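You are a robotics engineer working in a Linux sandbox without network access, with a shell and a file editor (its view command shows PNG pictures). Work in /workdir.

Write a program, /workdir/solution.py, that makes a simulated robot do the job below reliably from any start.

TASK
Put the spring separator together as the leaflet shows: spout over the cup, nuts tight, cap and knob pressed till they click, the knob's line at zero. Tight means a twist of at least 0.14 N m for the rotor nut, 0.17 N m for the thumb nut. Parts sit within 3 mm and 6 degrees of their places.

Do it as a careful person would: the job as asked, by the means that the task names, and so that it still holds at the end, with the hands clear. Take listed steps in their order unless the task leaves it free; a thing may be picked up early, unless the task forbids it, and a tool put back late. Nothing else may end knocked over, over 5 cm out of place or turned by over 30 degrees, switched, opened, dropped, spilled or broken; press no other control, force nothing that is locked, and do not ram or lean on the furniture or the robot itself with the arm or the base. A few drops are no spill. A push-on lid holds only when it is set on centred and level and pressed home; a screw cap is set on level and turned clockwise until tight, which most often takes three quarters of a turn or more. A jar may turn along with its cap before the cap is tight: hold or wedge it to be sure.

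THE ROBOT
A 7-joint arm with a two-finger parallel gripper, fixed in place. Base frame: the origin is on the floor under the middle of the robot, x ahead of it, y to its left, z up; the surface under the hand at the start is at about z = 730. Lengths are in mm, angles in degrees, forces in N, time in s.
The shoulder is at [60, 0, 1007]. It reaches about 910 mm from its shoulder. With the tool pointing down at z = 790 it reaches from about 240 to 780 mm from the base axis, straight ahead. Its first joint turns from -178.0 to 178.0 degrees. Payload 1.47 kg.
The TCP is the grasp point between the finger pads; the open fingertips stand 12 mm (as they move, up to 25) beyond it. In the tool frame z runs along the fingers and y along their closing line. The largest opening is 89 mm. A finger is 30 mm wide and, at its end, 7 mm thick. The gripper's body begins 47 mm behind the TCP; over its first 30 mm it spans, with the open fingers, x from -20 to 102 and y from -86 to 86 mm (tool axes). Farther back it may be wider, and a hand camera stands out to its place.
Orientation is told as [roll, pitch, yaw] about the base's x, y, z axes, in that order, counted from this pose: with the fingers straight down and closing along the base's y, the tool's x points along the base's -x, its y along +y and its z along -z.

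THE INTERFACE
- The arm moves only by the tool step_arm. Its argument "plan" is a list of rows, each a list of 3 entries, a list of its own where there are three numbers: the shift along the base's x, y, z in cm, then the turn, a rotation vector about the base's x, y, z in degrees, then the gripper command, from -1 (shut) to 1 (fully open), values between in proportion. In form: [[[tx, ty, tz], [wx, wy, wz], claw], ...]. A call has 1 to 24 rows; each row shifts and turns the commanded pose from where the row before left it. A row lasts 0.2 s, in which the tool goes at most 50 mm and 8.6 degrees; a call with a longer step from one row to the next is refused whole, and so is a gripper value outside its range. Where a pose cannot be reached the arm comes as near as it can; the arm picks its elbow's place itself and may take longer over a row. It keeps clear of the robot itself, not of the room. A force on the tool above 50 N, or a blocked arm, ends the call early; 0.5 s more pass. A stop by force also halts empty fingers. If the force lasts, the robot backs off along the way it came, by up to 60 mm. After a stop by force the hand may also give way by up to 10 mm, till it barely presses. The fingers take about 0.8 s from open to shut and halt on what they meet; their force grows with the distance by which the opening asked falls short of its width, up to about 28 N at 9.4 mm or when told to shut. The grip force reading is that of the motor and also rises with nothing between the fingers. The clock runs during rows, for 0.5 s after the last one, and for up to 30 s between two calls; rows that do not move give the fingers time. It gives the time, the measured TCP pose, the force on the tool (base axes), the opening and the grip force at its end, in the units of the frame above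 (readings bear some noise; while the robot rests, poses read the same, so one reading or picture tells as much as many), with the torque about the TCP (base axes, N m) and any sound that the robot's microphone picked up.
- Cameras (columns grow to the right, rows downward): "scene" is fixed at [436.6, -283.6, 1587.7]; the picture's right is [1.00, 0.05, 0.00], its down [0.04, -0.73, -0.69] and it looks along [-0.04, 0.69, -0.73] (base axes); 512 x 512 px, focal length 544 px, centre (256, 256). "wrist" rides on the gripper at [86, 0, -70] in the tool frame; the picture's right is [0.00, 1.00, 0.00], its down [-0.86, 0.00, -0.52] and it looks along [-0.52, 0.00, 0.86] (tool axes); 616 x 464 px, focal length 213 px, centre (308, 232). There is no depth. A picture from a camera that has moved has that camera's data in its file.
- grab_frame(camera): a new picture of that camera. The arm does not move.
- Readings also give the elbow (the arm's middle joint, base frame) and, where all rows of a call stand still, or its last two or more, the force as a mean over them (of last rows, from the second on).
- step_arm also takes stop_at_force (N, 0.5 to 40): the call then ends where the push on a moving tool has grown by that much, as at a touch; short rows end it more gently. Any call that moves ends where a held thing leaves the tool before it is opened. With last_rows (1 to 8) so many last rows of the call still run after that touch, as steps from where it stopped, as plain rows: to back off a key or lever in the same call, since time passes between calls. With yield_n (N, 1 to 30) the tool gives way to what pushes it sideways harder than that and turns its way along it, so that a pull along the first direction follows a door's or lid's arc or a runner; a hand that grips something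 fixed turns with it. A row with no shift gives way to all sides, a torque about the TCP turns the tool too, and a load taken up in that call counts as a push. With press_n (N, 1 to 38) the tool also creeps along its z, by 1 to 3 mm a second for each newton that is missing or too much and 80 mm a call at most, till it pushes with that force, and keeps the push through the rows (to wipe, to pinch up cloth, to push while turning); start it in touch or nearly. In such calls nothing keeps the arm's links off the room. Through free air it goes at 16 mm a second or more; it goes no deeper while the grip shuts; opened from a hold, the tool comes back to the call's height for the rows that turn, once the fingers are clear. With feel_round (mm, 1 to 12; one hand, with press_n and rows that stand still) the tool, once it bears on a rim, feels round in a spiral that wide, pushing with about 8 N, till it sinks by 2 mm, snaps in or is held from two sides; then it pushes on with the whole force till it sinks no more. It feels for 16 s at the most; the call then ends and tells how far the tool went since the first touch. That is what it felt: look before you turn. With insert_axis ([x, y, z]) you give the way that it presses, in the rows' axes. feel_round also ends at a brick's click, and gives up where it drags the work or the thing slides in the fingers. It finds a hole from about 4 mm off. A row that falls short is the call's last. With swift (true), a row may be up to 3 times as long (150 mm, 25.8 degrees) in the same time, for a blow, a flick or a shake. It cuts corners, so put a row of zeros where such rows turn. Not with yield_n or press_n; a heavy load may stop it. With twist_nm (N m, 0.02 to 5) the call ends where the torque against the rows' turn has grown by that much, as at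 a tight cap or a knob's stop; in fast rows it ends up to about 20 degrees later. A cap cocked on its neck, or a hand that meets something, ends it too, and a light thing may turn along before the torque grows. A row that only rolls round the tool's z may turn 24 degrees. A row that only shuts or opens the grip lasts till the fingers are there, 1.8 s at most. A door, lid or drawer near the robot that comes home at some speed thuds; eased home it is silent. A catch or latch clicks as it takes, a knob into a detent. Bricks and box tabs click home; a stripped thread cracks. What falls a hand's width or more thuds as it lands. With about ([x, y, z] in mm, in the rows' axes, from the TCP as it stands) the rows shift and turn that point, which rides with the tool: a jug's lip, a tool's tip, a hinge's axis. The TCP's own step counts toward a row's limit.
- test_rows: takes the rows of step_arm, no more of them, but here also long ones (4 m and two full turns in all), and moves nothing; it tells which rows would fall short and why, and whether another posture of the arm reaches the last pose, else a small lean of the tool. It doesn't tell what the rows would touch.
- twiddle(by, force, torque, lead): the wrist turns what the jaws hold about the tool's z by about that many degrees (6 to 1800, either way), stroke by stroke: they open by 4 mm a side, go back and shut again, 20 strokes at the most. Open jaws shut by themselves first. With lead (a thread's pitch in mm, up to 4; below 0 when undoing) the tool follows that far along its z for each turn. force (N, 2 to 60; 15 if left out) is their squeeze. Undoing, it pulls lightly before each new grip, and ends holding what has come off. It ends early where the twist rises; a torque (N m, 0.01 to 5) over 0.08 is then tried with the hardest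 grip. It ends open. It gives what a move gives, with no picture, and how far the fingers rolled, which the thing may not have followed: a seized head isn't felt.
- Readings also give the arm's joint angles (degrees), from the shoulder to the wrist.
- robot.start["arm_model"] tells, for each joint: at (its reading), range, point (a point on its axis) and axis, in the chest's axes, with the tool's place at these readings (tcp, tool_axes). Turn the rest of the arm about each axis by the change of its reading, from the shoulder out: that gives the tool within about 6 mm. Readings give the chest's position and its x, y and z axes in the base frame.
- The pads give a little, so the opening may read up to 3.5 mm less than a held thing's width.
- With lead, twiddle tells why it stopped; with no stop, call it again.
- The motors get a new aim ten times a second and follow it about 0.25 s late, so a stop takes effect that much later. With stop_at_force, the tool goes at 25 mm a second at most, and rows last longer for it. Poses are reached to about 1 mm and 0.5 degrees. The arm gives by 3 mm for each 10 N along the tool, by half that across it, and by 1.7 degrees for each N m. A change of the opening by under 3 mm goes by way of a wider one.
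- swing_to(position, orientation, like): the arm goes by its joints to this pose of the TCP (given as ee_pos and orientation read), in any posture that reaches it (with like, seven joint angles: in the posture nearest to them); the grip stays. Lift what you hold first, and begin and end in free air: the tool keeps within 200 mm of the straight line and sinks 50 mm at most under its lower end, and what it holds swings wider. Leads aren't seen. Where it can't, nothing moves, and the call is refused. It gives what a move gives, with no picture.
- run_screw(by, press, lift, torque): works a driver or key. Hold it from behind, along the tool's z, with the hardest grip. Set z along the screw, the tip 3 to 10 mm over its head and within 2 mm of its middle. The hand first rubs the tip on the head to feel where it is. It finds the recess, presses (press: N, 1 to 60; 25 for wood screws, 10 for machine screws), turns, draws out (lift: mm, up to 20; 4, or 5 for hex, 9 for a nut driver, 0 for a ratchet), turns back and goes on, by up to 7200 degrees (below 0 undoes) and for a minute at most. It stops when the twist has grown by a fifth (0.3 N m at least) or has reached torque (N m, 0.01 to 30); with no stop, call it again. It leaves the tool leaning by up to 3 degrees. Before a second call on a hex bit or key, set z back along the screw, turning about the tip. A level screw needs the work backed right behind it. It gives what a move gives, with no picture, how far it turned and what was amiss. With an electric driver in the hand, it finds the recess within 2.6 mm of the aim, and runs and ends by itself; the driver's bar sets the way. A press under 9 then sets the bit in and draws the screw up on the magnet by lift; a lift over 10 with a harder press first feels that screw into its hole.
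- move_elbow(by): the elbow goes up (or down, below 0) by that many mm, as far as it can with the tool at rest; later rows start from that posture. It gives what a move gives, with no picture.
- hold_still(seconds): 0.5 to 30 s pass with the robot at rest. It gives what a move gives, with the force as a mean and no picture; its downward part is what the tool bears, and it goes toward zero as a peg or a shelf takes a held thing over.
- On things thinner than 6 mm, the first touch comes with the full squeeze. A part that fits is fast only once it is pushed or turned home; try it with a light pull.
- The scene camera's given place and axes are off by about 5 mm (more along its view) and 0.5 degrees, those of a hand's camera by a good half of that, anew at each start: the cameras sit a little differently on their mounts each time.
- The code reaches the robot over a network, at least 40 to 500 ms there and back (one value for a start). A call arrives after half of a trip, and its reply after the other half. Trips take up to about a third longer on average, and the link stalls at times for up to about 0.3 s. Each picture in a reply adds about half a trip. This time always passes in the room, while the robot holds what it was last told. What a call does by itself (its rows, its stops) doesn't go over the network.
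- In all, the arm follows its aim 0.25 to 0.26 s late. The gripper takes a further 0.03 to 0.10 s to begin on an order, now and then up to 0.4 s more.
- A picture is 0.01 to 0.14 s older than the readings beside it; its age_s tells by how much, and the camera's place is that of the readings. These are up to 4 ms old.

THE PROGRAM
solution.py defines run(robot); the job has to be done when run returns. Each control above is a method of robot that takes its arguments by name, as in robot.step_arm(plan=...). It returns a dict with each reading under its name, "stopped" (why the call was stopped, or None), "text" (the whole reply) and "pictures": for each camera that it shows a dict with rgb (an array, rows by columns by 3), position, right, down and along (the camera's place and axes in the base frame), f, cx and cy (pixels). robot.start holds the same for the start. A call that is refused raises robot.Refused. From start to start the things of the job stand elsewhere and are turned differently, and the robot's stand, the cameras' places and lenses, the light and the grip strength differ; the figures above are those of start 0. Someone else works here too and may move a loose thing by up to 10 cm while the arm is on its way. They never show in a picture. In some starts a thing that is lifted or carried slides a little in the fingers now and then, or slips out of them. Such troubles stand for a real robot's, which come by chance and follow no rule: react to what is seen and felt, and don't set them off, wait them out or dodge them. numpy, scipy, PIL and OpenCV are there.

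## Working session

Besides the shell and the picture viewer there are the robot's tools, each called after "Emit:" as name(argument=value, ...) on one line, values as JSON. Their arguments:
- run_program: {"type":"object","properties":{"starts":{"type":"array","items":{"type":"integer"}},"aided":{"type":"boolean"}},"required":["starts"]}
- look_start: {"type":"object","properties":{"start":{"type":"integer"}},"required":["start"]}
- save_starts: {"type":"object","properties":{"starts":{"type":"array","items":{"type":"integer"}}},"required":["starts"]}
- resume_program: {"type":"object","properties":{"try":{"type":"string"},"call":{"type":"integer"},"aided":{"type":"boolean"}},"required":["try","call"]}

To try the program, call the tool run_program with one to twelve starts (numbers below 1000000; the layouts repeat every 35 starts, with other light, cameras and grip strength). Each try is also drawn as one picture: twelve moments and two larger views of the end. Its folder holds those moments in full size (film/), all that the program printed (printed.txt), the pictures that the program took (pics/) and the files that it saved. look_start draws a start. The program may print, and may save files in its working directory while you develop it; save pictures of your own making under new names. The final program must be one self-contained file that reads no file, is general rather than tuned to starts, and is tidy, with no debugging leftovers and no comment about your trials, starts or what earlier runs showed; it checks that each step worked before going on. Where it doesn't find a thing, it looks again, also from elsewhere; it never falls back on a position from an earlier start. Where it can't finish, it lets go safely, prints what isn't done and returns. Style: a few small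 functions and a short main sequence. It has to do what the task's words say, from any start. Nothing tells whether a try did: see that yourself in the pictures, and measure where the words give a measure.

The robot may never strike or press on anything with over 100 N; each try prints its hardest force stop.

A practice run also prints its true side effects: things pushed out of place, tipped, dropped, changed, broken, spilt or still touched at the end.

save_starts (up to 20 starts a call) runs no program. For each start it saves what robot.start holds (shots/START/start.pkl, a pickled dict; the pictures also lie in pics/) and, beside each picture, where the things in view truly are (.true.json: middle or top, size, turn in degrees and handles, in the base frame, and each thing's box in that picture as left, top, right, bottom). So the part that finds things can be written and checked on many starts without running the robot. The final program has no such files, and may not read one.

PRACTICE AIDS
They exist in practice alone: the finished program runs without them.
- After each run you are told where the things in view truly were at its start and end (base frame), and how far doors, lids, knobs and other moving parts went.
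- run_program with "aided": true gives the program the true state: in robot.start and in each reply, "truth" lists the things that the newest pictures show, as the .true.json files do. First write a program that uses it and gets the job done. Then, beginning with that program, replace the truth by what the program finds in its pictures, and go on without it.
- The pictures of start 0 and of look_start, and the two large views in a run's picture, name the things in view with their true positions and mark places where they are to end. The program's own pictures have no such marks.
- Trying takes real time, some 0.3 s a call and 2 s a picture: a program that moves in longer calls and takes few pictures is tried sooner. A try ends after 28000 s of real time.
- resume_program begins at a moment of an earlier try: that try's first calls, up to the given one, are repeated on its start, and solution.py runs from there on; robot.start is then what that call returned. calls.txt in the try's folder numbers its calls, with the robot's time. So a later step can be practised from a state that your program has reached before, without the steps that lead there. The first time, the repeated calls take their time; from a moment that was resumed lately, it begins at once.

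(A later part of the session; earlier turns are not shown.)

```bash
cd /workdir && cat src/c_vision.py src/d_finding.py
```

```text
# ---------------------------------------------------------------- seeing

CAMERA_AXES = np.array([[0, 1, 0], [-0.85584, 0, -0.51724], [-0.51724, 0, 0.85584]]).T
ON_TABLE = (6, 6, 0, 0, 0, 8)


class View:
    """A picture with its camera's pose.

    mount corrects the pose that is given with it; in_tool is that given place in the tool's frame.
    """

    def __init__(self, picture, mount=np.eye(4), in_tool=(0, 0, 0), gap=None):
        axes = Rotation.from_matrix(np.c_[picture["right"], picture["down"], picture["along"]]).as_matrix()
        given = pose(picture["position"], axes)
        self.camera, self.tool = given @ mount, given @ inv(pose(in_tool, CAMERA_AXES))
        self.focal, self.centre = picture["f"], np.array([picture["cx"], picture["cy"]]) - 0.5
        self.image = picture["rgb"].astype(np.float32)
        self.free = np.zeros(self.image.shape[:2], np.uint8)
        self.free[3:-3, 3:-3] = 1
        if gap is not None:
            self.blank_hand(gap / 2)

    def blank_hand(self, half):
        tip = fingertip(2 * half)
        self.free[388:] = 0
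        for side in (-1, 1):
            for x, y, z in ((15.7, (half - 0.7, half + 8.5), (tip - 38, tip)), (17, (half, half + 17), (-30, tip - 19)),
                            (15, (half + 8, half + 30), (-50, tip - 42))):
                outline = self.pixels(carry_points(self.tool, list(product((-x, x), side * np.array(y), z))))
                cv2.fillConvexPoly(self.free, cv2.convexHull(outline.round().astype(np.int32)), 0)

    def pixels(self, points, camera=None):
        Q = carry_points(inv(self.camera if camera is None else camera), points)
        return self.centre + self.focal * Q[..., :2] / np.maximum(Q[..., 2:], 1)

    def on_level(self, uv, z):
        ray = self.camera[:3, :3] @ np.r_[(uv - self.centre) / self.focal, 1]
        return self.camera[:3, 3] + ray * (z - self.camera[2, 3]) / ray[2]

    def sees(self, uv):
        return self.sample(uv, self.free, cv2.INTER_NEAREST) > 0

    def sample(self, uv, image=None, how=cv2.INTER_CUBIC):
        image = self.image if image is None else image
        grid = uv.astype(np.float32).reshape(-1, uv.shape[-2], 2)
        values = cv2.remap(image, grid, None, how, borderMode=cv2.BORDER_REPLICATE)
        return values.reshape(uv.shape[:-1] + image.shape[2:])

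    def steps_across(self, uv, normals, width):
        """Along each normal: where the colour changes fastest, and how strongly (0 to 1)."""
        offsets = np.arange(-width - 1, width + 1.01, 0.5)
        tangents = normals[:, ::-1] * [1, -1]
        profile = sum(self.sample((uv + k * tangents)[:, None] + offsets[:, None] * normals[:, None])
                      for k in (-1, 0, 1)) / 3
        slope = norm(profile[:, 2:] - profile[:, :-2], axis=2) / (profile[:, 1:-1].mean(2) + 40)
        a, b, c = slope[:, :-2], slope[:, 1:-1], slope[:, 2:]
        peak = (b > a) & (b >= c)
        places = offsets[2:-2] + peak * 0.25 * (a - c) / np.minimum(a - 2 * b + c, -1e-9)
        return places, peak * b ** 2 / (b ** 2 + 0.01) * (0.5 + 0.5 * b / (b + 0.3))


def visible_edges(shape, T, view, camera, screens=()):
    """The model's edge points that this view shows, with their normals in the picture."""
    eye = (inv(T) @ camera)[:3, 3]
    edges = edges_of(shape, eye)
    edges = edges[view.sees(view.pixels(carry_points(T, edges[:, :3]), camera))]
    for other, U in [(shape, T), *screens]:
        edges = edges[~hidden_by(other, carry_points(inv(U) @ T, edges[:, :3]), (inv(U) @ camera)[:3, 3])]
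    uv, ahead = (view.pixels(carry_points(T, edges[:, :3] + k * edges[:, 3:]), camera) for k in (0, 0.1))
    return edges[:, :3], (ahead - uv)[:, ::-1] * [1, -1] / (norm(ahead - uv, axis=1)[:, None] + 1e-9)


@dataclass
class Fit:
    pose: np.ndarray
    score: float = 0.0
    points: int = 0
    mount: np.ndarray = None


def fit(shape, start, views, spread=ON_TABLE, blurs=(3, 1.5, 0.7), screens=(), frame=None, mount_spread=(0,) * 6):
    """Moves a model from start till its edges lie on the pictures' edges.

    spread is how far it may be off along and about the axes of frame (its own, if none is given),
    mount_spread the same for the camera on its mount; blurs are the match widths in pixels.
    """
    frame = start if frame is None else frame
    spread = np.r_[spread, mount_spread].astype(float)
    free, state = np.flatnonzero(spread), np.zeros(12)

    def poses(s):
        return frame @ nudge(s[:6]) @ inv(frame) @ start, nudge(s[6:])

    def project(s):
        T, mount = poses(s)
        return [view.pixels(carry_points(T, P), view.camera @ mount) for view, P, _ in seen]

    for blur in blurs:
        T, mount = poses(state)
        seen = [(view, *visible_edges(shape, T, view, view.camera @ mount, screens)) for view in views]
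        seen = [entry for entry in seen if len(entry[1])]
        if not seen:
            return Fit(T, 0.0, 0, mount)
        uv, normals = project(state), np.vstack([entry[2] for entry in seen])
        places, strength = map(np.vstack, zip(*(view.steps_across(at, n, np.ceil(2 + 2 * blur))
                                                for (view, _, n), at in zip(seen, uv))))
        slopes = np.stack([((np.vstack(project(state + 0.02 * e)) - np.vstack(uv)) * normals).sum(1) / 0.02
                           for e in np.eye(12)[free]], 1)
        step = np.zeros(len(free))
        for _ in range(12):
            match = strength * np.exp(-0.5 * ((places - (slopes @ step)[:, None]) / blur) ** 2)
            total = match.sum(1)
            weight, target = total / (total + 0.25) / blur ** 2, (match * places).sum(1) / (total + 1e-9)
            step = np.linalg.solve(slopes.T @ (slopes * weight[:, None]) + np.diag(spread[free] ** -2),
                                   slopes.T @ (weight * target) - state[free] / spread[free] ** 2)
        state[free] += step
    T, mount = poses(state)
    return Fit(T, match.max(1).mean(), len(match), mount)


def best_fit(shape, starts, views, spread, **options):
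    """The best of the fits from several starts; the first is kept unless another is clearly better."""
    fits = [fit(shape, start, views, spread, **options) for start in starts]
    return max(fits, key=lambda found: found.score * (1.1 if found is fits[0] else 1))


def guess_base(view):
    """The base's rough pose from its green top faces, or None."""
    logs = np.log(cv2.GaussianBlur(view.image, (0, 0), 0.8) + 8)
    red, green, blue = (logs - np.median(logs[view.free > 0], axis=0)).transpose(2, 0, 1)
    teal = ((green - red > 0.13) & (blue - green < 0.75 * (green - red)) & (blue > red)).astype(np.uint8) & view.free
    count, _, stats, centres = cv2.connectedComponentsWithStats(cv2.dilate(teal, np.ones((3, 3))))
    x, y = np.mgrid[-80:81:16, -130:61:14].reshape(2, -1)
    faces = np.c_[x, y, np.where(y > -65, 48, 14)]
    green_at = faces[(np.hypot(x, y) > 52) & (np.hypot(x, y + 104) > 34)]
    outside = np.vstack(Block((-96, 96), (-146, 74), (0, 20), rims="t").lines)[:, :3]
    other_at = np.vstack([faces[np.hypot(x, y) < 42], outside])
    shifts = np.mgrid[-60:61:5, -60:61:5, 0:1].reshape(3, -1).T
    best = (0.45, None)
    for blob in 1 + np.argsort(-stats[1:, cv2.CC_STAT_AREA])[:2]:
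        middle = view.on_level(centres[blob], TABLE_Z + 30)
        for yaw in range(0, 360, 5):
            T = upright(*(middle + 36 * unit(yaw + 90))[:2], TABLE_Z, yaw)
            on, off = (view.sample(view.pixels(shifts[:, None] + carry_points(T, P)), teal, cv2.INTER_NEAREST).mean(1)
                       for P in (green_at, other_at))
            k = (on - off).argmax()
            best = max(best, (on[k] - off[k], pose(shifts[k]) @ T), key=lambda entry: entry[0])
    return best[1]


def fingertip(gap):
    """How far the fingertips stand beyond the TCP at this opening."""
    return np.interp(gap, (0, 20, 36, 53, 71, 89), (24.5, 24.7, 24, 22, 18.2, 12))


# ---------------------------------------------------------------- finding things on the table

CELL = 1.5


def tint_match(kind, tints):
    return np.exp(-0.5 * (((np.asarray(tints) - kind.looks.tint) / (0.25, 0.25, 0.5)) ** 2).sum(-1))


def peaks_of(value, least):
    return (value == cv2.dilate(value, np.ones((15, 15)))) & (value > max(least, 0.3 * value.max()))


class Chart:
    """Views laid onto level planes round the base; an edge that truly lies at a level shows sharply there."""

    def __init__(self, views, base):
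        self.views, self.base, self.levels, self.tints = views, base, {}, []
        grid = np.meshgrid(np.arange(-480, 430, CELL), np.arange(-340, 280, CELL), 0)
        self.spots = carry_points(base, np.dstack(grid))
        for view in views:
            logs = np.log(view.image + 8)
            uv = view.pixels(self.spots[30:-70:8, 70:-60:8].reshape(-1, 3))
            seen = view.sees(uv)
            logs -= np.median(view.sample(uv[seen], logs) if seen.sum() > 30 else logs[view.free > 0], 0)
            self.tints.append(np.dstack([logs[..., 0] - logs[..., 1], logs[..., 2] - logs[..., 1], logs[..., 1]]))

    def samples(self, points):
        """Each view's tints at the points, and their weights: the steeper the look, the greater."""
        for view, tints in zip(self.views, self.tints):
            uv, rays = view.pixels(points), view.camera[:3, 3] - points
            weight = view.sees(uv) * np.maximum(rays[..., 2] / norm(rays, axis=-1), 0) ** 3
            yield view.sample(uv, tints, cv2.INTER_LINEAR), weight[..., None].astype(np.float32)

    def views_near(self, spot):
        nearest = sorted(self.views, key=lambda view: norm(view.camera[:3, 3] - spot))
        return sorted(nearest, key=lambda view: not view.sees(view.pixels([spot]))[0])[:4]

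    def tints_at(self, points):
        samples = list(self.samples(points))
        return sum(tints * weight for tints, weight in samples) / (sum(weight for _, weight in samples) + 1e-6)

    def edges_at(self, z):
        """The edges at this height, as vectors at twice the angle of their normals."""
        if z not in self.levels:
            edges, total = 0, 0.15
            for tints, weight in self.samples(self.spots + UP * z):
                x, y = cv2.Sobel(tints, -1, 1, 0), cv2.Sobel(tints, -1, 0, 1)
                doubled = np.dstack([(x * x - y * y).sum(2), 2 * (x * y).sum(2)])
                edges += weight * doubled / ((x * x + y * y).sum(2, keepdims=True) + 0.3)
                total += weight
            self.levels[z] = edges / total
        return self.levels[z]

    def votes(self, edges):
        """How well these level edges match with their origin at each spot."""
        votes = 0
        for z in np.unique(edges[:, 2]):
            x, y, _, along_x, along_y, _ = edges[edges[:, 2] == z].T
            half = int(max(abs(x).max(), abs(y).max()) / CELL) + 1
            kernel = np.zeros((2, 2 * half + 1, 2 * half + 1))
            rows, columns = np.round(np.array([y, x]) / CELL).astype(int) + half
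            kernel[:, rows, columns] = along_y ** 2 - along_x ** 2, -2 * along_x * along_y
            votes += sum(cv2.filter2D(self.edges_at(z)[..., k], -1, kernel[k], borderType=cv2.BORDER_CONSTANT)
                         for k in (0, 1))
        return votes / len(edges)

    def likely_spots(self, kind, floor=0):
        """Where a part of this kind may stand at that height, by its tint and its circles; the likeliest first."""
        looks, eye = kind.looks, np.array([0, 0.01, 3000])
        disc = cv2.getStructuringElement(cv2.MORPH_ELLIPSE, (2 * int(looks.radius / CELL) + 1,) * 2)
        tints = self.tints_at(self.spots + UP * (floor + kind.stand + looks.height))
        value = tint_match(kind, cv2.filter2D(tints, -1, disc / disc.sum()))
        rounds = [solid for solid in kind.shape if isinstance(solid, Round) and not solid.at.any()]
        if rounds:
            rims = edges_of(rounds, eye)
            rims = rims[(abs(rims[:, 5]) < 0.01) & (rims[:, 2] > 1) & ~hidden_by(rounds, rims[:, :3], eye)]
            value *= self.votes(rims + (0, 0, floor, 0, 0, 0))
        peaks = peaks_of(value, 0.1)
        return self.spots[peaks][np.argsort(-value[peaks])][:8] + UP * floor

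    def patches(self, kind):
        """Patches of the part's tint and size, on the table or on the machine, as rows of place and strength."""
        x, y, _ = np.moveaxis(carry_points(inv(self.base), self.spots), 2, 0)
        found, size = [], max(8, kind.radius) / CELL
        for z in (4, 14, 26, 58, 80, 150):
            value = tint_match(kind, self.tints_at(self.spots + UP * z))
            value = cv2.GaussianBlur(value, (0, 0), 0.4 * size) - 1.8 * cv2.GaussianBlur(value, (0, 0), 1.5 * size)
            peaks = peaks_of(value * (z < 30 or (abs(x) < 95) & (abs(y) < 75)), 0.03)
            found.append(np.c_[self.spots[peaks] + UP * z, value[peaks]])
        return np.vstack(found)

    def likeness(self, part):
        """How well the tint at the part's place agrees with its own."""
        kind = part.kind
        rings = [UP * kind.looks.height + k * kind.looks.radius * unit(np.arange(0, 360, 30)) for k in (0.7, 1)]
        if part.fallen:
            rings = [kind.middle + k * (kind.skin - kind.middle) for k in (0.5, 0.8)]
        return max(tint_match(kind, self.tints_at(carry_points(part.pose, ring)).mean(0)) for ring in rings)

    def middle_near(self, kind, place):
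        """The middle of the space near this place that has the part's tint in every view."""
        grid = place + np.mgrid[-30:31:2, -30:31:2, -24:25:2].transpose(1, 2, 3, 0)
        value = np.min([tint_match(kind, tints) for tints, _ in self.samples(grid)], 0) * (grid[..., 2] > TABLE_Z)
        value = gaussian_filter(value, max(8, kind.radius) / 4, mode="constant")
        return grid.reshape(-1, 3)[value.argmax()]

    def turned_to_mark(self, kind, T):
        """The pose turned to where the part's mark shows best, and how clearly it shows there."""
        points = np.array([carry_points(T @ upright(0, 0, 0, angle), kind.looks.mark) for angle in range(360)])
        value = self.tints_at(points).mean(1) @ kind.looks.mark_tint
        value -= (np.roll(value, 35) + np.roll(value, -35)) / 2
        return T @ upright(0, 0, 0, value.argmax()), value.max()

    def leaflet(self):
        """Points on the leaflet that leans behind the base, found by its straight foot; none if it isn't near."""
        best = (0.4, np.zeros((0, 3)))
        behind = carry_points(inv(self.base), self.spots)[..., 1] > 85
        for yaw in np.arange(-20, 20.1, 1):
            votes = self.votes(line(-215 * unit(yaw) + UP * 5, 215 * unit(yaw) + UP * 5)) * behind
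            if votes.max() > best[0]:
                foot = self.spots[np.unravel_index(votes.argmax(), votes.shape)]
                best = votes.max(), carry_points(upright(*foot, yaw_of(self.base) + yaw), LEAFLET - 8 * Y)
        return best[1]


@dataclass(eq=False)
class Part:
    kind: Kind
    pose: np.ndarray
    score: float

    @property
    def middle(self):
        return carry_points(self.pose, self.kind.middle)

    @property
    def foot(self):
        return carry_points(self.pose, self.kind.skin)[:, 2].min()

    @property
    def tilt(self):
        return np.degrees(np.arccos(np.clip(self.pose[2, 2], -1, 1)))

    @property
    def fallen(self):
        return self.tilt > (30 if self.kind.topples else 50)


def loose_spread(kind, reach):
    return reach, reach, 0, 0, 0, 8 * (kind.ways < 24)


def identify(chart, kind, spot, screens):
    """How well a part of this kind fits what stands at the spot."""
    views, T = chart.views_near(spot), upright(*spot[:2], TABLE_Z + kind.stand)
    if kind.looks.mark:
        T = fit(kind.shape[:1], T, views, (3, 3, 0, 0, 0, 0), screens=screens).pose
        T, clearness = chart.turned_to_mark(kind, T)
        if clearness < 0.33:
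            return Fit(T)
    elif kind.ways < 24:
        T = max((fit(kind.shape, T @ upright(0, 0, 0, yaw), views[:2], loose_spread(kind, 3), (2, 1))
                 for yaw in range(0, 360 // kind.ways, 12)), key=lambda found: found.score).pose
    found = fit(kind.shape, T, views, loose_spread(kind, 3), (2, 1, 0.7), screens)
    dbg('identify', kind.name, carry_points(inv(chart.base), found.pose[:3, 3]), found.score)
    return found


def find_parts(chart, wanted, known=()):
    """The parts besides the known ones that stand on the table, of each kind as many as are wanted at most."""
    def vacant(spot):
        x, y, _ = carry_points(inv(chart.base), spot)
        return (abs(x) > 90 or not -140 < y < 68) and all(
            apart(part.pose, pose(spot)) > part.kind.looks.radius + 10 for part in [*known, *parts])

    parts = []
    for kind in filter(wanted.count, PLAINEST_FIRST):
        screens = [(BASE, chart.base)] + [(part.kind.shape, part.pose) for part in [*known, *parts]]
        fits = [identify(chart, kind, spot, screens) for spot in filter(vacant, chart.likely_spots(kind))]
        for found in sorted(fits, key=lambda found: -found.score):
            lacking = sum(part.kind is kind for part in parts) < wanted.count(kind)
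            if lacking and found.score > (0.09 if kind is DRUM else 0.15) and vacant(found.pose[:3, 3]):
                parts.append(Part(kind, found.pose, found.score))
    return parts


def still_there(chart, part, screens):
    kind = part.kind
    found = fit(kind.shape, part.pose, chart.views_near(part.middle), loose_spread(kind, 1.5), (2, 1, 0.7), screens)
    dbg('there', kind.name, apart(found.pose, part.pose), found.score, part.score, chart.likeness(part))
    return apart(found.pose, part.pose) < 3 and found.score > 0.4 * part.score and chart.likeness(part) > 0.1


def lies(kind):
    """Turns from which a fit finds any way in which the part may have come to rest."""
    spins = (0,) if kind.ways == 24 or kind.looks.mark else range(0, 360 // kind.ways, 15)
    found = [turn(UP, spin) for spin in spins]
    if kind.topples:
        found += [turn(X, 180)] + [turn(UP, heading) @ turn(X, tilt) @ turn(UP, spin) for heading, tilt, spin
                                   in product(range(0, 360, 30), (55, 90), spins[::6])]
    else:
        found += [turn(unit(heading), 25) @ turn(UP, spin) for heading, spin in product(range(0, 360, 60), spins[::2])]
    return found


def sunk(kind, T, base):
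    """How deep a part at this pose would be in the table or in the base."""
    x, y, z = carry_points(inv(base) @ T, kind.skin).T
    return (np.select([(abs(x) < 84) & (abs(y) < 62), (abs(x) < 84) & (abs(y + 99) < 35)], [DECK, 14]) - z).max()


def right_way_up(chart, part):
    """Settles which end is the part's top and where its mark is, as far as its outline leaves that open."""
    kind = part.kind
    flipped = part.pose @ pose(2 * kind.middle, turn(X, 180))
    if kind.even and part.tilt > 95:
        part.pose = flipped
    if kind.looks.mark:
        choices = [chart.turned_to_mark(kind, T) for T in (part.pose, flipped)[:1 + kind.topples]]
        T, clearness = max(choices, key=lambda choice: choice[1])
        dbg('mark', [c[1] for c in choices])
        part.pose = T if clearness > 0.33 else min(choices, key=lambda choice: choice[0][2, 2])[0]


def recognise(chart, kind, guess, screens):
    """The part as it stands or lies at about the guessed pose; its score tells whether it is there at all."""
    def fitted(T, blurs, spread=(4, 4, 3, 10, 10, 10)):
        found = fit(kind.shape, T, chart.views, spread, blurs, screens, frame=pose(carry_points(T, kind.middle)))
        part = Part(kind, found.pose, found.score)
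        part.score *= sunk(kind, part.pose, chart.base) < 2.5 and found.points > 25 and chart.likeness(part) > 0.2
        return part

    middles = [carry_points(guess, kind.middle)]
    if kind.topples:
        middles.append(chart.middle_near(kind, middles[0]))
    starts = [pose(middle, axes) @ pose(-kind.middle) for middle, axes in product(middles, lies(kind))]
    starts = [raised(T, max(0, sunk(kind, T, chart.base))) for T in [guess, *starts]]
    rough = sorted((fitted(T, (5, 3, 1.5)) for T in starts), key=lambda part: -part.score)
    fine = (fitted(fitted(part.pose, (3, 2, 1)).pose, (2, 1, 0.7)) for part in rough[:6])
    part = max(fine, key=lambda part: part.score)
    right_way_up(chart, part)
    if part.tilt < 8 and part.foot < TABLE_Z + 2:
        part = fitted(upright(*part.pose[:2, 3], TABLE_Z, yaw_of(part.pose)), (2, 1, 0.7), (2, 2, 0, 0, 0, 3))
    elif kind is DRUM:
        part = fitted(part.pose, (3, 2, 1, 0.7))
    dbg('RECOGNISED', kind.name, part.middle, part.tilt, part.foot - TABLE_Z, part.score, chart.likeness(part))
    return part
```

```bash
cd /workdir && cat src/e_arm.py src/f_plan.py
```

```text
# ---------------------------------------------------------------- the arm

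FULL_GAP = 89.2
MAX_TWIST = 150
ROW_TIME = 0.2
GIVE = 0.15
STILL = (np.zeros(3), np.zeros(3))
PATIENCE = 3600
MISHAPS = {"left the tool": "it has slipped out", "out of reach": "the arm fell short"}


class Arm:
    def __init__(self, robot):
        self.robot, self.claw, self.mount, self.held = robot, 1.0, np.eye(4), None
        self.snapped, self.camera_places, self.deadline = False, [], robot.start["time_s"] + PATIENCE
        self.take(robot.start)
        self.aim = self.tool
        model = robot.start["arm_model"]
        joints = np.array(model["point"])
        self.shoulder = np.array(robot.start["chest position"]) + joints[1]
        self.span = norm(joints[3] - joints[1]) + norm(joints[5] - joints[3])
        hand, along = np.array(model["tcp"]) - joints[5], np.array(model["axis"][6])
        self.hand_length, self.wrist_offset = abs(hand @ along), norm(np.cross(hand, along))

    def take(self, reading):
        self.reading, self.gap = reading, reading["finger_gap"]
        for sound in re.findall("snap|pop", " ".join(re.findall("heard: (.*)", reading.get("text", "")))):
            self.snapped = sound == "snap"
        axes = Rotation.from_euler("xyz", reading["orientation"], degrees=True).as_matrix()
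        self.tool = pose(reading["ee_pos"], axes @ TOOL_DOWN)
        return reading

    def call(self, control, **arguments):
        if self.reading["time_s"] > self.deadline:
            raise Trouble("the time is up")
        try:
            return self.take(control(**arguments))
        except self.robot.Refused as refusal:
            raise Trouble(f"a move was refused ({refusal})") from refusal

    def look(self):
        """A view from the hand; the camera's pose tells the tool's more finely than the readings do."""
        picture = self.robot.grab_frame(camera="wrist")["pictures"]["wrist"]
        self.camera_places.append(carry_points(inv(self.tool), picture["position"]))
        view = View(picture, self.mount, np.median(self.camera_places, 0), self.gap)
        self.tool = view.tool
        return view

    def bearing(self, place):
        return np.degrees(np.arctan2(*(place - self.shoulder)[1::-1]))

    def twist(self, T):
        return wrap(yaw_of(T) - self.bearing(T[:3, 3]))

    def slack(self, T):
        """How much farther the arm could stretch at this pose."""
        flange = T[:3, 3] - self.hand_length * T[:3, 2] - self.shoulder
        return self.span - np.hypot(flange @ T[:3, 2], norm(np.cross(flange, T[:3, 2])) - self.wrist_offset)

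    def reaches(self, T, margin):
        return margin < self.slack(T) < 440 and abs(self.twist(T)) < MAX_TWIST

    def within_reach(self, T):
        """The pose itself, or the same place with the tool leaning outward as far as it must."""
        outward = unit(self.bearing(T[:3, 3]))
        for _ in range(400):
            if self.slack(T) > 4:
                break
            if T[:3, 2] @ outward < 0.8:
                T = pose(T[:3, 3], turn(np.cross(outward, UP), 0.5) @ T[:3, :3])
            else:
                T = pose(-3 * outward) @ T
        return T

    def pointing_at(self, point, distance, twist=0, lean=0):
        """A pose from which the tool points at a spot, leaning outward as far as the reach needs."""
        bearing = self.bearing(point)
        for lean in range(lean, 61, 4):
            axes = turn(unit(bearing - 90), lean) @ tool_pose(point, bearing + twist)[:3, :3]
            T = pose(point - distance * axes[:, 2], axes)
            if self.slack(T) > 15:
                break
        return self.within_reach(T)

    def arc(self, A, B):
        """Poses from the hand's present one, A, to B; they swing round the shoulder and spare the wrist's stop."""
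        def polar(T):
            yaw = yaw_of(T)
            lean = Rotation.from_matrix(turn(UP, -yaw - 180) @ T[:3, :3] @ TOOL_DOWN).as_rotvec(degrees=True)
            return np.r_[self.bearing(T[:3, 3]), norm((T[:3, 3] - self.shoulder)[:2]), T[2, 3], self.twist(T), lean]

        a, b, last_joint = polar(A), polar(B), self.reading["joint angles"][6]
        a[3] = wrap(a[3] + last_joint) - last_joint
        path = []
        for bearing, radius, z, twist, *lean in np.linspace(a, b, 13):
            place = np.r_[(self.shoulder + radius * unit(bearing))[:2], z]
            path.append(self.within_reach(pose(place, turn(UP, bearing + twist + 180) @ turn(lean, 1) @ TOOL_DOWN)))
        return path

    def step(self, rows, **options):
        """Runs rows of (shift in mm, rotation vector), in as many calls as it takes."""
        plan = [[[float(v) / 10 for v in shift], [float(v) for v in spin], self.claw] for shift, spin in rows]
        for first in range(0, len(plan), 24):
            reply = self.call(self.robot.step_arm, plan=plan[first:first + 24], **options)
            for words, mishap in MISHAPS.items():
                if words in reply["text"]:
                    self.aim = self.tool
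                    raise Trouble(mishap)
            if reply["stopped"]:
                break
        return self.reading

    def unloaded(self):
        """Where the tool would be if the force on it were taken away."""
        force, along = np.array(self.reading["contact_force"]), self.tool[:3, 2]
        return self.tool[:3, 3] - GIVE * (force + along * (force @ along))

    def follow(self, path, speed=150, spin_rate=41.5, settle=2, **options):
        """Goes through the poses at up to speed (mm/s) and spin_rate (degrees/s); tells whether it got to the last.

        The hand comes to rest at random round the commanded pose, so the aim only leans toward each reading,
        and not at all while something pulls the hand aside.
        """
        rows, last = [], self.aim
        for T in path:
            shift, spin = T[:3, 3] - last[:3, 3], rotation_between(last, T)
            count = max(1, int(np.ceil(max(norm(shift) / speed, norm(spin) / spin_rate) / ROW_TIME)))
            rows += [(shift / count, spin / count)] * count
            last = T
        stopped = self.step(rows + [STILL] * settle, **options)["stopped"]
        miss, spin = self.unloaded() - last[:3, 3], rotation_between(last, self.tool)
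        if stopped and norm(shift) > 1:
            last = pose(shift * (miss @ shift) / (shift @ shift)) @ last
            miss = self.unloaded() - last[:3, 3]
        trust = 1 if norm(miss) > 2.5 or norm(spin) > 1.5 else 0.35
        if not stopped and norm(self.reading["contact_force"][:2]) > 1.8:
            trust = 0
        self.aim = pose(last[:3, 3] + trust * miss, turn(spin, trust) @ last[:3, :3])
        return not stopped

    def approach(self, T, speed=25, force=5):
        """Goes straight to the pose and tells whether it got there without a touch."""
        return self.follow([self.within_reach(T)], speed, stop_at_force=force)

    def open_to(self, gap):
        self.claw = float(np.clip(2 * gap / FULL_GAP - 1, -1, 1))
        self.step([STILL])

    def holds(self, grip):
        return self.claw == -1 and self.gap > grip.width - 2.7

    def raise_elbow(self):
        """Brings the elbow back over the line from shoulder to hand, if it has wandered to the side."""
        wrist = self.tool[:3, 3] - self.hand_length * self.tool[:3, 2]
        if abs((self.reading["elbow"] - self.shoulder) @ unit(self.bearing(wrist) + 90)) > 25:
            self.call(self.robot.move_elbow, by=100)

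    def straighten(self, height):
        """If shoulder or wrist have flipped over, rises to that height and swings back into the plain posture."""
        _, _, upper_arm, _, forearm, wrist, _ = self.reading["joint angles"]
        if abs(upper_arm) < 70 and abs(forearm) < 80 and wrist > 0:
            return
        place = np.r_[self.aim[:2, 3], max(height, self.aim[2, 3])]
        with suppress(Trouble):
            self.follow([self.within_reach(pose(place, self.aim[:3, :3]))], speed=100)
        T = self.within_reach(tool_pose(place, self.bearing(place)))
        angles = Rotation.from_matrix(T[:3, :3] @ TOOL_DOWN).as_euler("xyz", degrees=True)
        with suppress(Trouble):
            self.call(self.robot.swing_to, position=T[:3, 3].tolist(), orientation=angles.tolist(),
                      like=[float(self.bearing(place)), 10, 0, 110, 0, 65, 0])
        self.aim = self.tool


# ---------------------------------------------------------------- choosing a hold

LEANS = (0, 4, 8, 12, 16, 20, 26, 32, 38, 44, 50)
LOW_PITCH = -32


def hand_boxes(gap):
    """The hand as boxes in the tool frame: body, wrist, stalk, camera and the fingers' sections."""
    half, tip = gap / 2, fingertip(gap)
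    boxes = [((-21, 24), (-57, 57), (-130, -47)), ((-57, 45), (-45, 45), (-330, -88)),
             ((24, 70), (-8, 8), (-110, -76)), ((66, 104), (-17, 17), (-110, -52))]
    for thick, start, end in ((7, 0, 21), (13, 21, 43), (18, 43, 55), (30, 55, 66), (46, 66, 100)):
        boxes += [((-15, 15), y, (tip - end, tip - start)) for y in ((half, half + thick), (-half - thick, -half))]
    return np.array(boxes).transpose(2, 0, 1)[:, :, None]


def clearance(tool, gap, points):
    P = carry_points(inv(tool), points)
    P = P[(abs(P[:, 0] - 23) < 95) & (abs(P[:, 1]) < 105) & (P[:, 2] < 40)]
    low, high = hand_boxes(gap)
    beyond = np.maximum(low - P, P - high)
    return (norm(np.maximum(beyond, 0), axis=2) + np.minimum(beyond.max(2), 0)).min(initial=99)


def hold_of(kind, grip, heading, lean):
    """The tool's pose in the part's frame.

    A leaning finger holds near its lower corner; on a wall, the middle of its covered face lies on the wall's tangent.
    """
    axes = tool_pose((0, 0, 0), heading, lean)[:3, :3]
    sin, cos = np.sin(np.radians(lean)), np.cos(np.radians(lean))
    ahead = min(10, lean / 2) * cos
    if grip.side:
        depth = kind.looks.height - grip.low
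        ahead = depth * sin / cos / 2 + max(0, 15 * cos - depth * cos / (2 * sin + 1e-6))
    tip = grip.side * axes[:, 1] + ahead * unit(heading) + UP * (grip.low + 15 * sin)
    return pose(tip - fingertip(grip.width) * axes[:, 2], axes)


def ease(arm, tool, rise, grip, obstacles):
    """How comfortably the hand stands at this pose and above it; minus infinity where it cannot."""
    if not (arm.reaches(tool, -5) and arm.reaches(raised(tool, rise), -5)):
        return -np.inf
    room = clearance(tool, grip.width + grip.spare, obstacles)
    strain = max(0, 9 - min(arm.slack(tool), arm.slack(raised(tool, rise))))
    return 5 * np.log(min(room, 12)) - abs(arm.twist(tool)) / 40 - 1.2 * strain if room > 0.5 else -np.inf


@dataclass
class Move:
    grip: Grip
    hold: np.ndarray
    goal: np.ndarray


def plan_move(arm, bench, part, goals, ways):
    """The best hold with which the part can be taken and set at one of the goals, or None."""
    kind, obstacles, best = part.kind, bench.obstacles(part), (-np.inf, None)
    swings = (0, -30, -60) if kind.thread else (0,)
    for lean, grip in product(LEANS, kind.grips):
        if best[0] > 25 - 0.6 * lean:
            break
        holds = {heading: hold_of(kind, grip, heading, lean) for heading in grip.headings}
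        take = {heading: ease(arm, part.pose @ hold, 15, grip, obstacles) - 10 * bench.misses_near(part.pose @ hold)
                for heading, hold in holds.items()}
        if max(take.values()) == -np.inf:
            continue
        for goal in goals:
            put = {heading: min(ease(arm, goal @ upright(0, 0, 0, spin) @ hold, kind.sink, grip, obstacles)
                                for spin in swings) for heading, hold in holds.items()}
            for first, last in product(holds, holds):
                value = take[first] + put[last] - 0.6 * lean
                if (last - first) % (360 // ways) == 0 and value > best[0]:
                    best = value, Move(grip, holds[first], goal @ upright(0, 0, 0, last - first))
    return best[1]


def roomy(arm, tool, grip, obstacles, room):
    return arm.reaches(tool, 0) and clearance(tool, grip.width + grip.spare, obstacles) > room


def turning_move(arm, part, site, facing, askew, slide, swing):
    """The move that sets a fallen part down at the site, its top led from facing to the site's x and swung up.

    The hand stands askew of the part's axis and by slide off its middle; the fingers go as deep as they can.
    """
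    kind = part.kind
    tool = arm.within_reach(tool_pose(part.middle, facing + askew, LOW_PITCH * bool(swing)))
    skin, body = (carry_points(inv(tool) @ part.pose, P) for P in (kind.skin, skin_of(kind.shape[:1])))
    width, tip = np.ptp(skin[:, 1]), fingertip(np.ptp(skin[:, 1]))
    place = body[:, 0].mean() + slide, skin[:, 1].min() + width / 2, body[:, 2].mean() + 10 - tip
    hold = inv(part.pose) @ tool @ pose(place)
    axes = turn(unit(yaw_of(site) - 90), swing) @ turn(UP, yaw_of(site) - facing) @ part.pose[:3, :3]
    goal = pose(site[:3, 3], axes) @ pose(-kind.middle)
    goal = raised(goal, TABLE_Z - Part(kind, goal, 0).foot)
    for T, floor in ((part.pose, part.foot), (goal, TABLE_Z)):
        corners = carry_points(T @ hold, [(-15, 0, tip), (15, 0, tip)])
        hold = inv(T) @ raised(T @ hold, max(0, floor + 0.3 - corners[:, 2].min()))
    return Move(Grip(width, 9, 0), hold, goal)


def turning_sites(arm, bench, part, obstacles):
    """Free places and headings at which the hand can swing a part up from the table; the nearest first."""
    grip = Grip(2 * part.kind.radius, 12, 0)
    for spot in sorted(bench.free_spots(part), key=lambda spot: norm(spot - part.middle[:2])):
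        place = np.r_[spot, TABLE_Z + max(26, part.kind.radius + 12)]
        for heading in arm.bearing(place) + np.array(sorted(range(-125, 126, 25), key=abs)):
            if all(roomy(arm, tool_pose(place, heading, LOW_PITCH + swing), grip, obstacles, 7) for swing in (0, 90)):
                yield upright(*spot, TABLE_Z, heading)


def plan_turn(arm, bench, part):
    """The move that swings a fallen part toward upright or, failing that, lays it where the hand can do so."""
    obstacles, top = bench.obstacles(part), part.pose[:3, 2]
    facings = [np.degrees(np.arctan2(top[1], top[0]))]
    if part.tilt > 155:
        facings = arm.bearing(part.middle) + np.array([0, 60, -60, 120, -120])
    ways = [(facing, 0, 0, min(part.tilt, 90)) for facing in facings if part.foot < TABLE_Z + 2]
    ways += product(facings, (0, 180, 90, -90), (0, 5, -5, 9, -9), [0])
    sites, best = list(islice(turning_sites(arm, bench, part, obstacles), 20)), (-np.inf, None)
    for facing, askew, slide, swing in ways:
        for site in sites:
            move = turning_move(arm, part, site, facing, askew, slide, swing)
            take, gap = part.pose @ move.hold, move.grip.width + move.grip.spare
            room = clearance(take, gap, obstacles[obstacles[:, 2] > part.foot + 1])
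            value = min(room, 5) + 5 * bool(swing) - abs(slide) / 6 - 3 * bench.misses_near(take)
            if gap > FULL_GAP or room < (1 if swing else -1.5) or value <= best[0] or not arm.reaches(take, 0):
                break
            if roomy(arm, move.goal @ move.hold, move.grip, obstacles, 4):
                best = value, move
                break
    if best[1] is None:
        raise Trouble("it lies where the hand cannot turn it over")
    return best[1]
```

```bash
cd /workdir && cat src/g_bench.py
```

```text
# ---------------------------------------------------------------- keeping track of the bench

LOOKOUTS = ((0, -220), (-280, -200), (-280, 20), (260, 40), (260, -190))


class Bench:
    """Where the base and the parts are believed to be."""

    def __init__(self, base):
        self.base, self.loose, self.built, self.fixtures = base, [], [], []
        self.leaflet, self.stands, self.misses, self.blanks = np.zeros((0, 3)), [], [], []
        self.usual_scores = {kind: 0.25 if kind is DRUM else 0.5 for kind in LEAFLET_ORDER}

    def missing(self):
        """The kinds of the parts whose place is not known."""
        known = [part.kind for part in self.built + self.loose]
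        return [kind for kind in LEAFLET_ORDER for _ in kind.seats[known.count(kind):]]

    def strike_off(self, part):
        self.loose = [other for other in self.loose if other is not part]

    def misses_near(self, tool):
        """How often a grasp from about this pose has failed."""
        return sum(apart(tool, T) < 25 and norm(rotation_between(tool, T)) < 25 for T in self.misses)

    def move_base(self, T):
        for part in self.built:
            part.pose = T @ inv(self.base) @ part.pose
        self.base = T

    def shapes(self, but=None):
        return [(BASE, self.base), *self.fixtures,
                *((part.kind.shape, part.pose) for part in self.built + self.loose if part is not but)]

    def skins(self, but=None):
        return np.vstack([carry_points(T, skin_of(shape)) for shape, T in self.shapes(but)])

    def obstacles(self, but=None):
        """Points to keep clear of; as the hand comes from above, everything counts down to the table."""
        tops = self.skins(but)
        tops = tops[np.argsort(-tops[:, 2])]
        tops = tops[np.unique((tops[:, :2] / 2).round(), axis=0, return_index=True)[1]]
        return np.vstack([self.leaflet, *(tops[tops[:, 2] - drop > TABLE_Z] - UP * drop for drop in range(0, 220, 14))])

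    def has_room_for(self, part):
        """Whether the part could be where it seems to be: borne by something, and not in another's place."""
        things = self.skins()
        beneath = things[norm(things[:, :2] - part.middle[:2], axis=1) < 45]
        return part.foot < beneath[:, 2].max(initial=TABLE_Z + 4) + 3 and not any(
            other.kind.topples and norm(other.middle - part.middle) < 8 for other in self.loose + self.built)

    def free_spots(self, part):
        """Places on the table, among those where the parts first stood, with room enough for this one."""
        spots = np.mgrid[-1000:1000:25, -1000:1000:25].reshape(2, -1).T
        spots = spots[Delaunay(self.stands).find_simplex(spots) >= 0]
        room = cdist(spots, self.obstacles(part)[:, :2]).min(1)
        on_table = carry_points(inv(self.base), np.c_[spots, np.full(len(spots), TABLE_Z + 5)])
        return spots[(room > part.kind.radius + 12) & ~BASE[0].inside(on_table) & ~BASE[1].inside(on_table)]


def go_along(arm, path, speed):
    arm.raise_elbow()
    if not arm.follow(path, speed):
        raise Trouble(f"the arm was stopped on its way ({arm.reading['stopped']})")


def travel(arm, bench, target):
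    """Takes the empty hand over everything to above the target."""
    ceiling = bench.skins()[:, 2].max() + 18
    arm.straighten(ceiling + 90)
    tips = [(-15, 0, 25), (15, 0, 25)]
    ends = (raised(T, max(0, ceiling - carry_points(T, tips)[:, 2].min())) for T in (arm.aim, target))
    go_along(arm, arm.arc(*ends), speed=200)


def passing_height(T, held, obstacles):
    """The height at which the tool, with what it holds, passes clear over everything round this pose.

    A tube that is pinched by its wall sags on its far side if it slides, so it is given more room.
    """
    skin = carry_points(T @ inv(held.hold), held.part.kind.skin)
    beneath = obstacles[cdist(obstacles[:, :2], skin[::3, :2]).min(1) < 25]
    sag = 32 * bool(held.grip.side and beneath[:, 2].max(initial=0) > TABLE_Z + DECK + 20)
    rise = beneath[:, 2].max(initial=TABLE_Z) + 18 + sag - skin[:, 2].min()
    return T[2, 3] + next((dz for dz in rise + np.arange(0, 200, 6)
                           if clearance(raised(T, dz), held.grip.width, obstacles) > 14), rise + 200)


def carry(arm, bench, held, target):
    """Takes a held part to the target or above it, no higher over things than it must be."""
    path, obstacles = arm.arc(arm.aim, target), bench.obstacles(held.part)
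    heights = [arm.aim[2, 3], *(passing_height(T, held, obstacles) for T in path), target[2, 3]]
    go_along(arm, [arm.within_reach(raised(T, max(heights[k:k + 3]) - T[2, 3])) for k, T in enumerate(path)], speed=100)


def look_at(arm, bench, point, distance=215, twist=0, lean=16):
    """A view of a point that is given in the base's frame."""
    T = arm.pointing_at(carry_points(bench.base, point), distance, twist, lean)
    travel(arm, bench, T)
    return arm.look()


def track_base(bench, view, screens=()):
    """Follows the base if the view shows that it has shifted; tells whether it is in sight at all."""
    found = fit(BASE, bench.base, [view], (3, 3, 0, 0, 0, 2), (3, 1.5, 0.7), [*bench.shapes()[1:], *screens])
    dbg('base', (inv(bench.base) @ found.pose)[:2, 3], yaw_of(inv(bench.base) @ found.pose), found.score, found.points)
    if found.score > 0.22 and found.points > 60 and (
            apart(found.pose, bench.base) > 0.8 or abs(yaw_of(inv(bench.base) @ found.pose)) > 0.6):
        bench.move_base(found.pose)
    return found.score > 0.18 or found.points < 60


def find_base(arm, bench):
    for twist in (0, 70, -70):
        view = look_at(arm, bench, (0, 0, 30), 230, twist)
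        if not track_base(bench, view):
            guess = guess_base(view)
            if guess is None:
                continue
            bench.move_base(fit(BASE, guess, [view], blurs=(6, 3, 1.5, 0.7)).pose)
        if track_base(bench, view):
            return view
    raise Trouble("the base is not to be seen")


def look_round(arm, bench, twist=0):
    return [look_at(arm, bench, (x, y, 0), twist=twist) for x, y in LOOKOUTS]


def look_closely(arm, bench, kind, place):
    """Views of a place from three sides, from as low as the things round it allow."""
    views, obstacles = [], bench.obstacles()
    for twist in (110, 0, -110):
        T = arm.pointing_at(place, 45 + max(kind.top, 2 * kind.radius) / 2, twist)
        while clearance(T, arm.gap, obstacles) < 12:
            T = raised(T, 8)
        travel(arm, bench, T)
        arm.follow([arm.within_reach(raised(T, min(25, arm.aim[2, 3] - T[2, 3])))], speed=100)
        arm.approach(T)
        views.append(arm.look())
    return views


def examine(arm, bench, kind, guesses):
    """Looks closely at guessed poses till one is beyond doubt, else takes the best; tells whether any will do."""
    found, usual = [], bench.usual_scores[kind]
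    for guess in guesses:
        chart = Chart(look_closely(arm, bench, kind, carry_points(guess, kind.middle)), bench.base)
        dbg('EXAMINE', kind.name.replace(' ', '_'), arm.robot.n, guess.ravel())
        part = recognise(chart, kind, guess, bench.shapes())
        dbg_lie(arm, part)
        if part.score > 0.6 * usual and bench.has_room_for(part):
            found.append(part)
            if part.score > max(0.25, 0.85 * usual):
                break
        else:
            bench.blanks.append(guess)
    bench.loose += sorted(found, key=lambda part: part.score)[-1:]
    return bool(found)


def guess_places(chart, bench, kind, last_place):
    """Where a missing part may be: on its seat, standing elsewhere on the table or on the base, or fallen.

    Places that have been examined in vain come last.
    """
    known = bench.loose + bench.built
    found = [T for T in (bench.base @ seat for seat in kind.seats) if apart(T, pose(last_place)) < 30 + kind.radius
             and all(part.kind is not kind or apart(part.pose, T) > 5 for part in bench.built)]
    found = sorted(found, key=lambda T: apart(T, pose(last_place)))[:1]
    found += [part.pose for part in find_parts(chart, [kind], known)]
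    on_deck = [T for T in map(pose, chart.likely_spots(kind, DECK)) if apart(T, bench.base) < 150 and not kind.topples]
    patches = chart.patches(kind)
    patches = patches[np.argsort(norm(patches[:, :2] - last_place[:2], axis=1) / 400 - np.log(patches[:, 3]))]
    alike = [part for part in known if tint_match(kind, part.kind.looks.tint) > 0.3]
    for T in [*on_deck[:1], *map(pose, patches[:, :3] - kind.middle)]:
        if (all(apart(T, other) > 22 for other in found)
                and all(apart(T, part.pose) > part.kind.radius + 4 for part in alike)):
            found.append(T)
    return sorted(found, key=lambda T: sum(norm((T - blank)[:3, 3]) < 22 for blank in bench.blanks))[:5]


def take_stock(arm, bench, views, last_place):
    """Strikes off the parts that are no longer where they were and searches for the missing ones."""
    chart = Chart(views, bench.base)
    bench.loose = [part for part in bench.loose if still_there(chart, part, bench.shapes(part))]
    for twist in (70, None):
        for kind in bench.missing():
            examine(arm, bench, kind, guess_places(chart, bench, kind, last_place))
        if twist is None or not bench.missing():
            break
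        chart = Chart(look_round(arm, bench, twist) + look_round(arm, bench, -twist), bench.base)


def lay_out(arm, bench, views):
    """Finds the things on the table; while some are missing, looks again from elsewhere."""
    for twist in (70, -70, None):
        chart = Chart(views, bench.base)
        found = find_parts(chart, bench.missing())
        if len(found) == len(bench.missing()) or twist is None:
            break
        views = views + look_round(arm, bench, twist)
    bench.loose, bench.leaflet, bench.stands = found, chart.leaflet(), [part.pose[:2, 3] for part in found]
    bench.usual_scores.update({part.kind: part.score for part in found})
    paddles = [part.pose for part in found if part.kind is PADDLE]
    if len(paddles) == len(PADDLE.seats):
        bench.fixtures = [(PADDLE_REST, upright(*np.mean(paddles, 0)[:2, 3], TABLE_Z, yaw_of(paddles[0])))]


def calibrate(arm, bench, base, views, mount_spread):
    """Fits the base's pose together with the way that the hand's camera sits on its mount."""
    found = fit(BASE, base, views, (8, 8, 0, 0, 0, 6), (8, 5, 3, 1.5, 0.7, 0.7), mount_spread=mount_spread)
    dbg('calib', found.pose[:3, 3], yaw_of(found.pose), found.score, found.mount[:3, 3], rotation_between(np.eye(4), found.mount))
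    if found.score > 0.2:
        bench.base, arm.mount = found.pose, arm.mount @ found.mount
        for view in views:
            view.camera = view.camera @ found.mount


def survey(arm):
    """Finds the base and the parts."""
    base = guess_base(View(arm.robot.grab_frame(camera="scene")["pictures"]["scene"]))
    bench = Bench(upright(*arm.tool[:2, 3], TABLE_Z) if base is None else base)
    view = look_at(arm, bench, (0, 0, 30), 230)
    base = guess_base(view)
    if base is not None:
        calibrate(arm, bench, base, [view], (0, 0, 5, 0, 0, 0))
    views = [view if track_base(bench, view) else find_base(arm, bench)]
    views += [look_at(arm, bench, (0, -30, 40), 165, twist, lean=0) for twist in (135, 45, -45, -135)]
    views += look_round(arm, bench)
    calibrate(arm, bench, bench.base, views, (2.5, 2.5, 5, 0.4, 0.4, 0.4))
    lay_out(arm, bench, views)
    return bench
```

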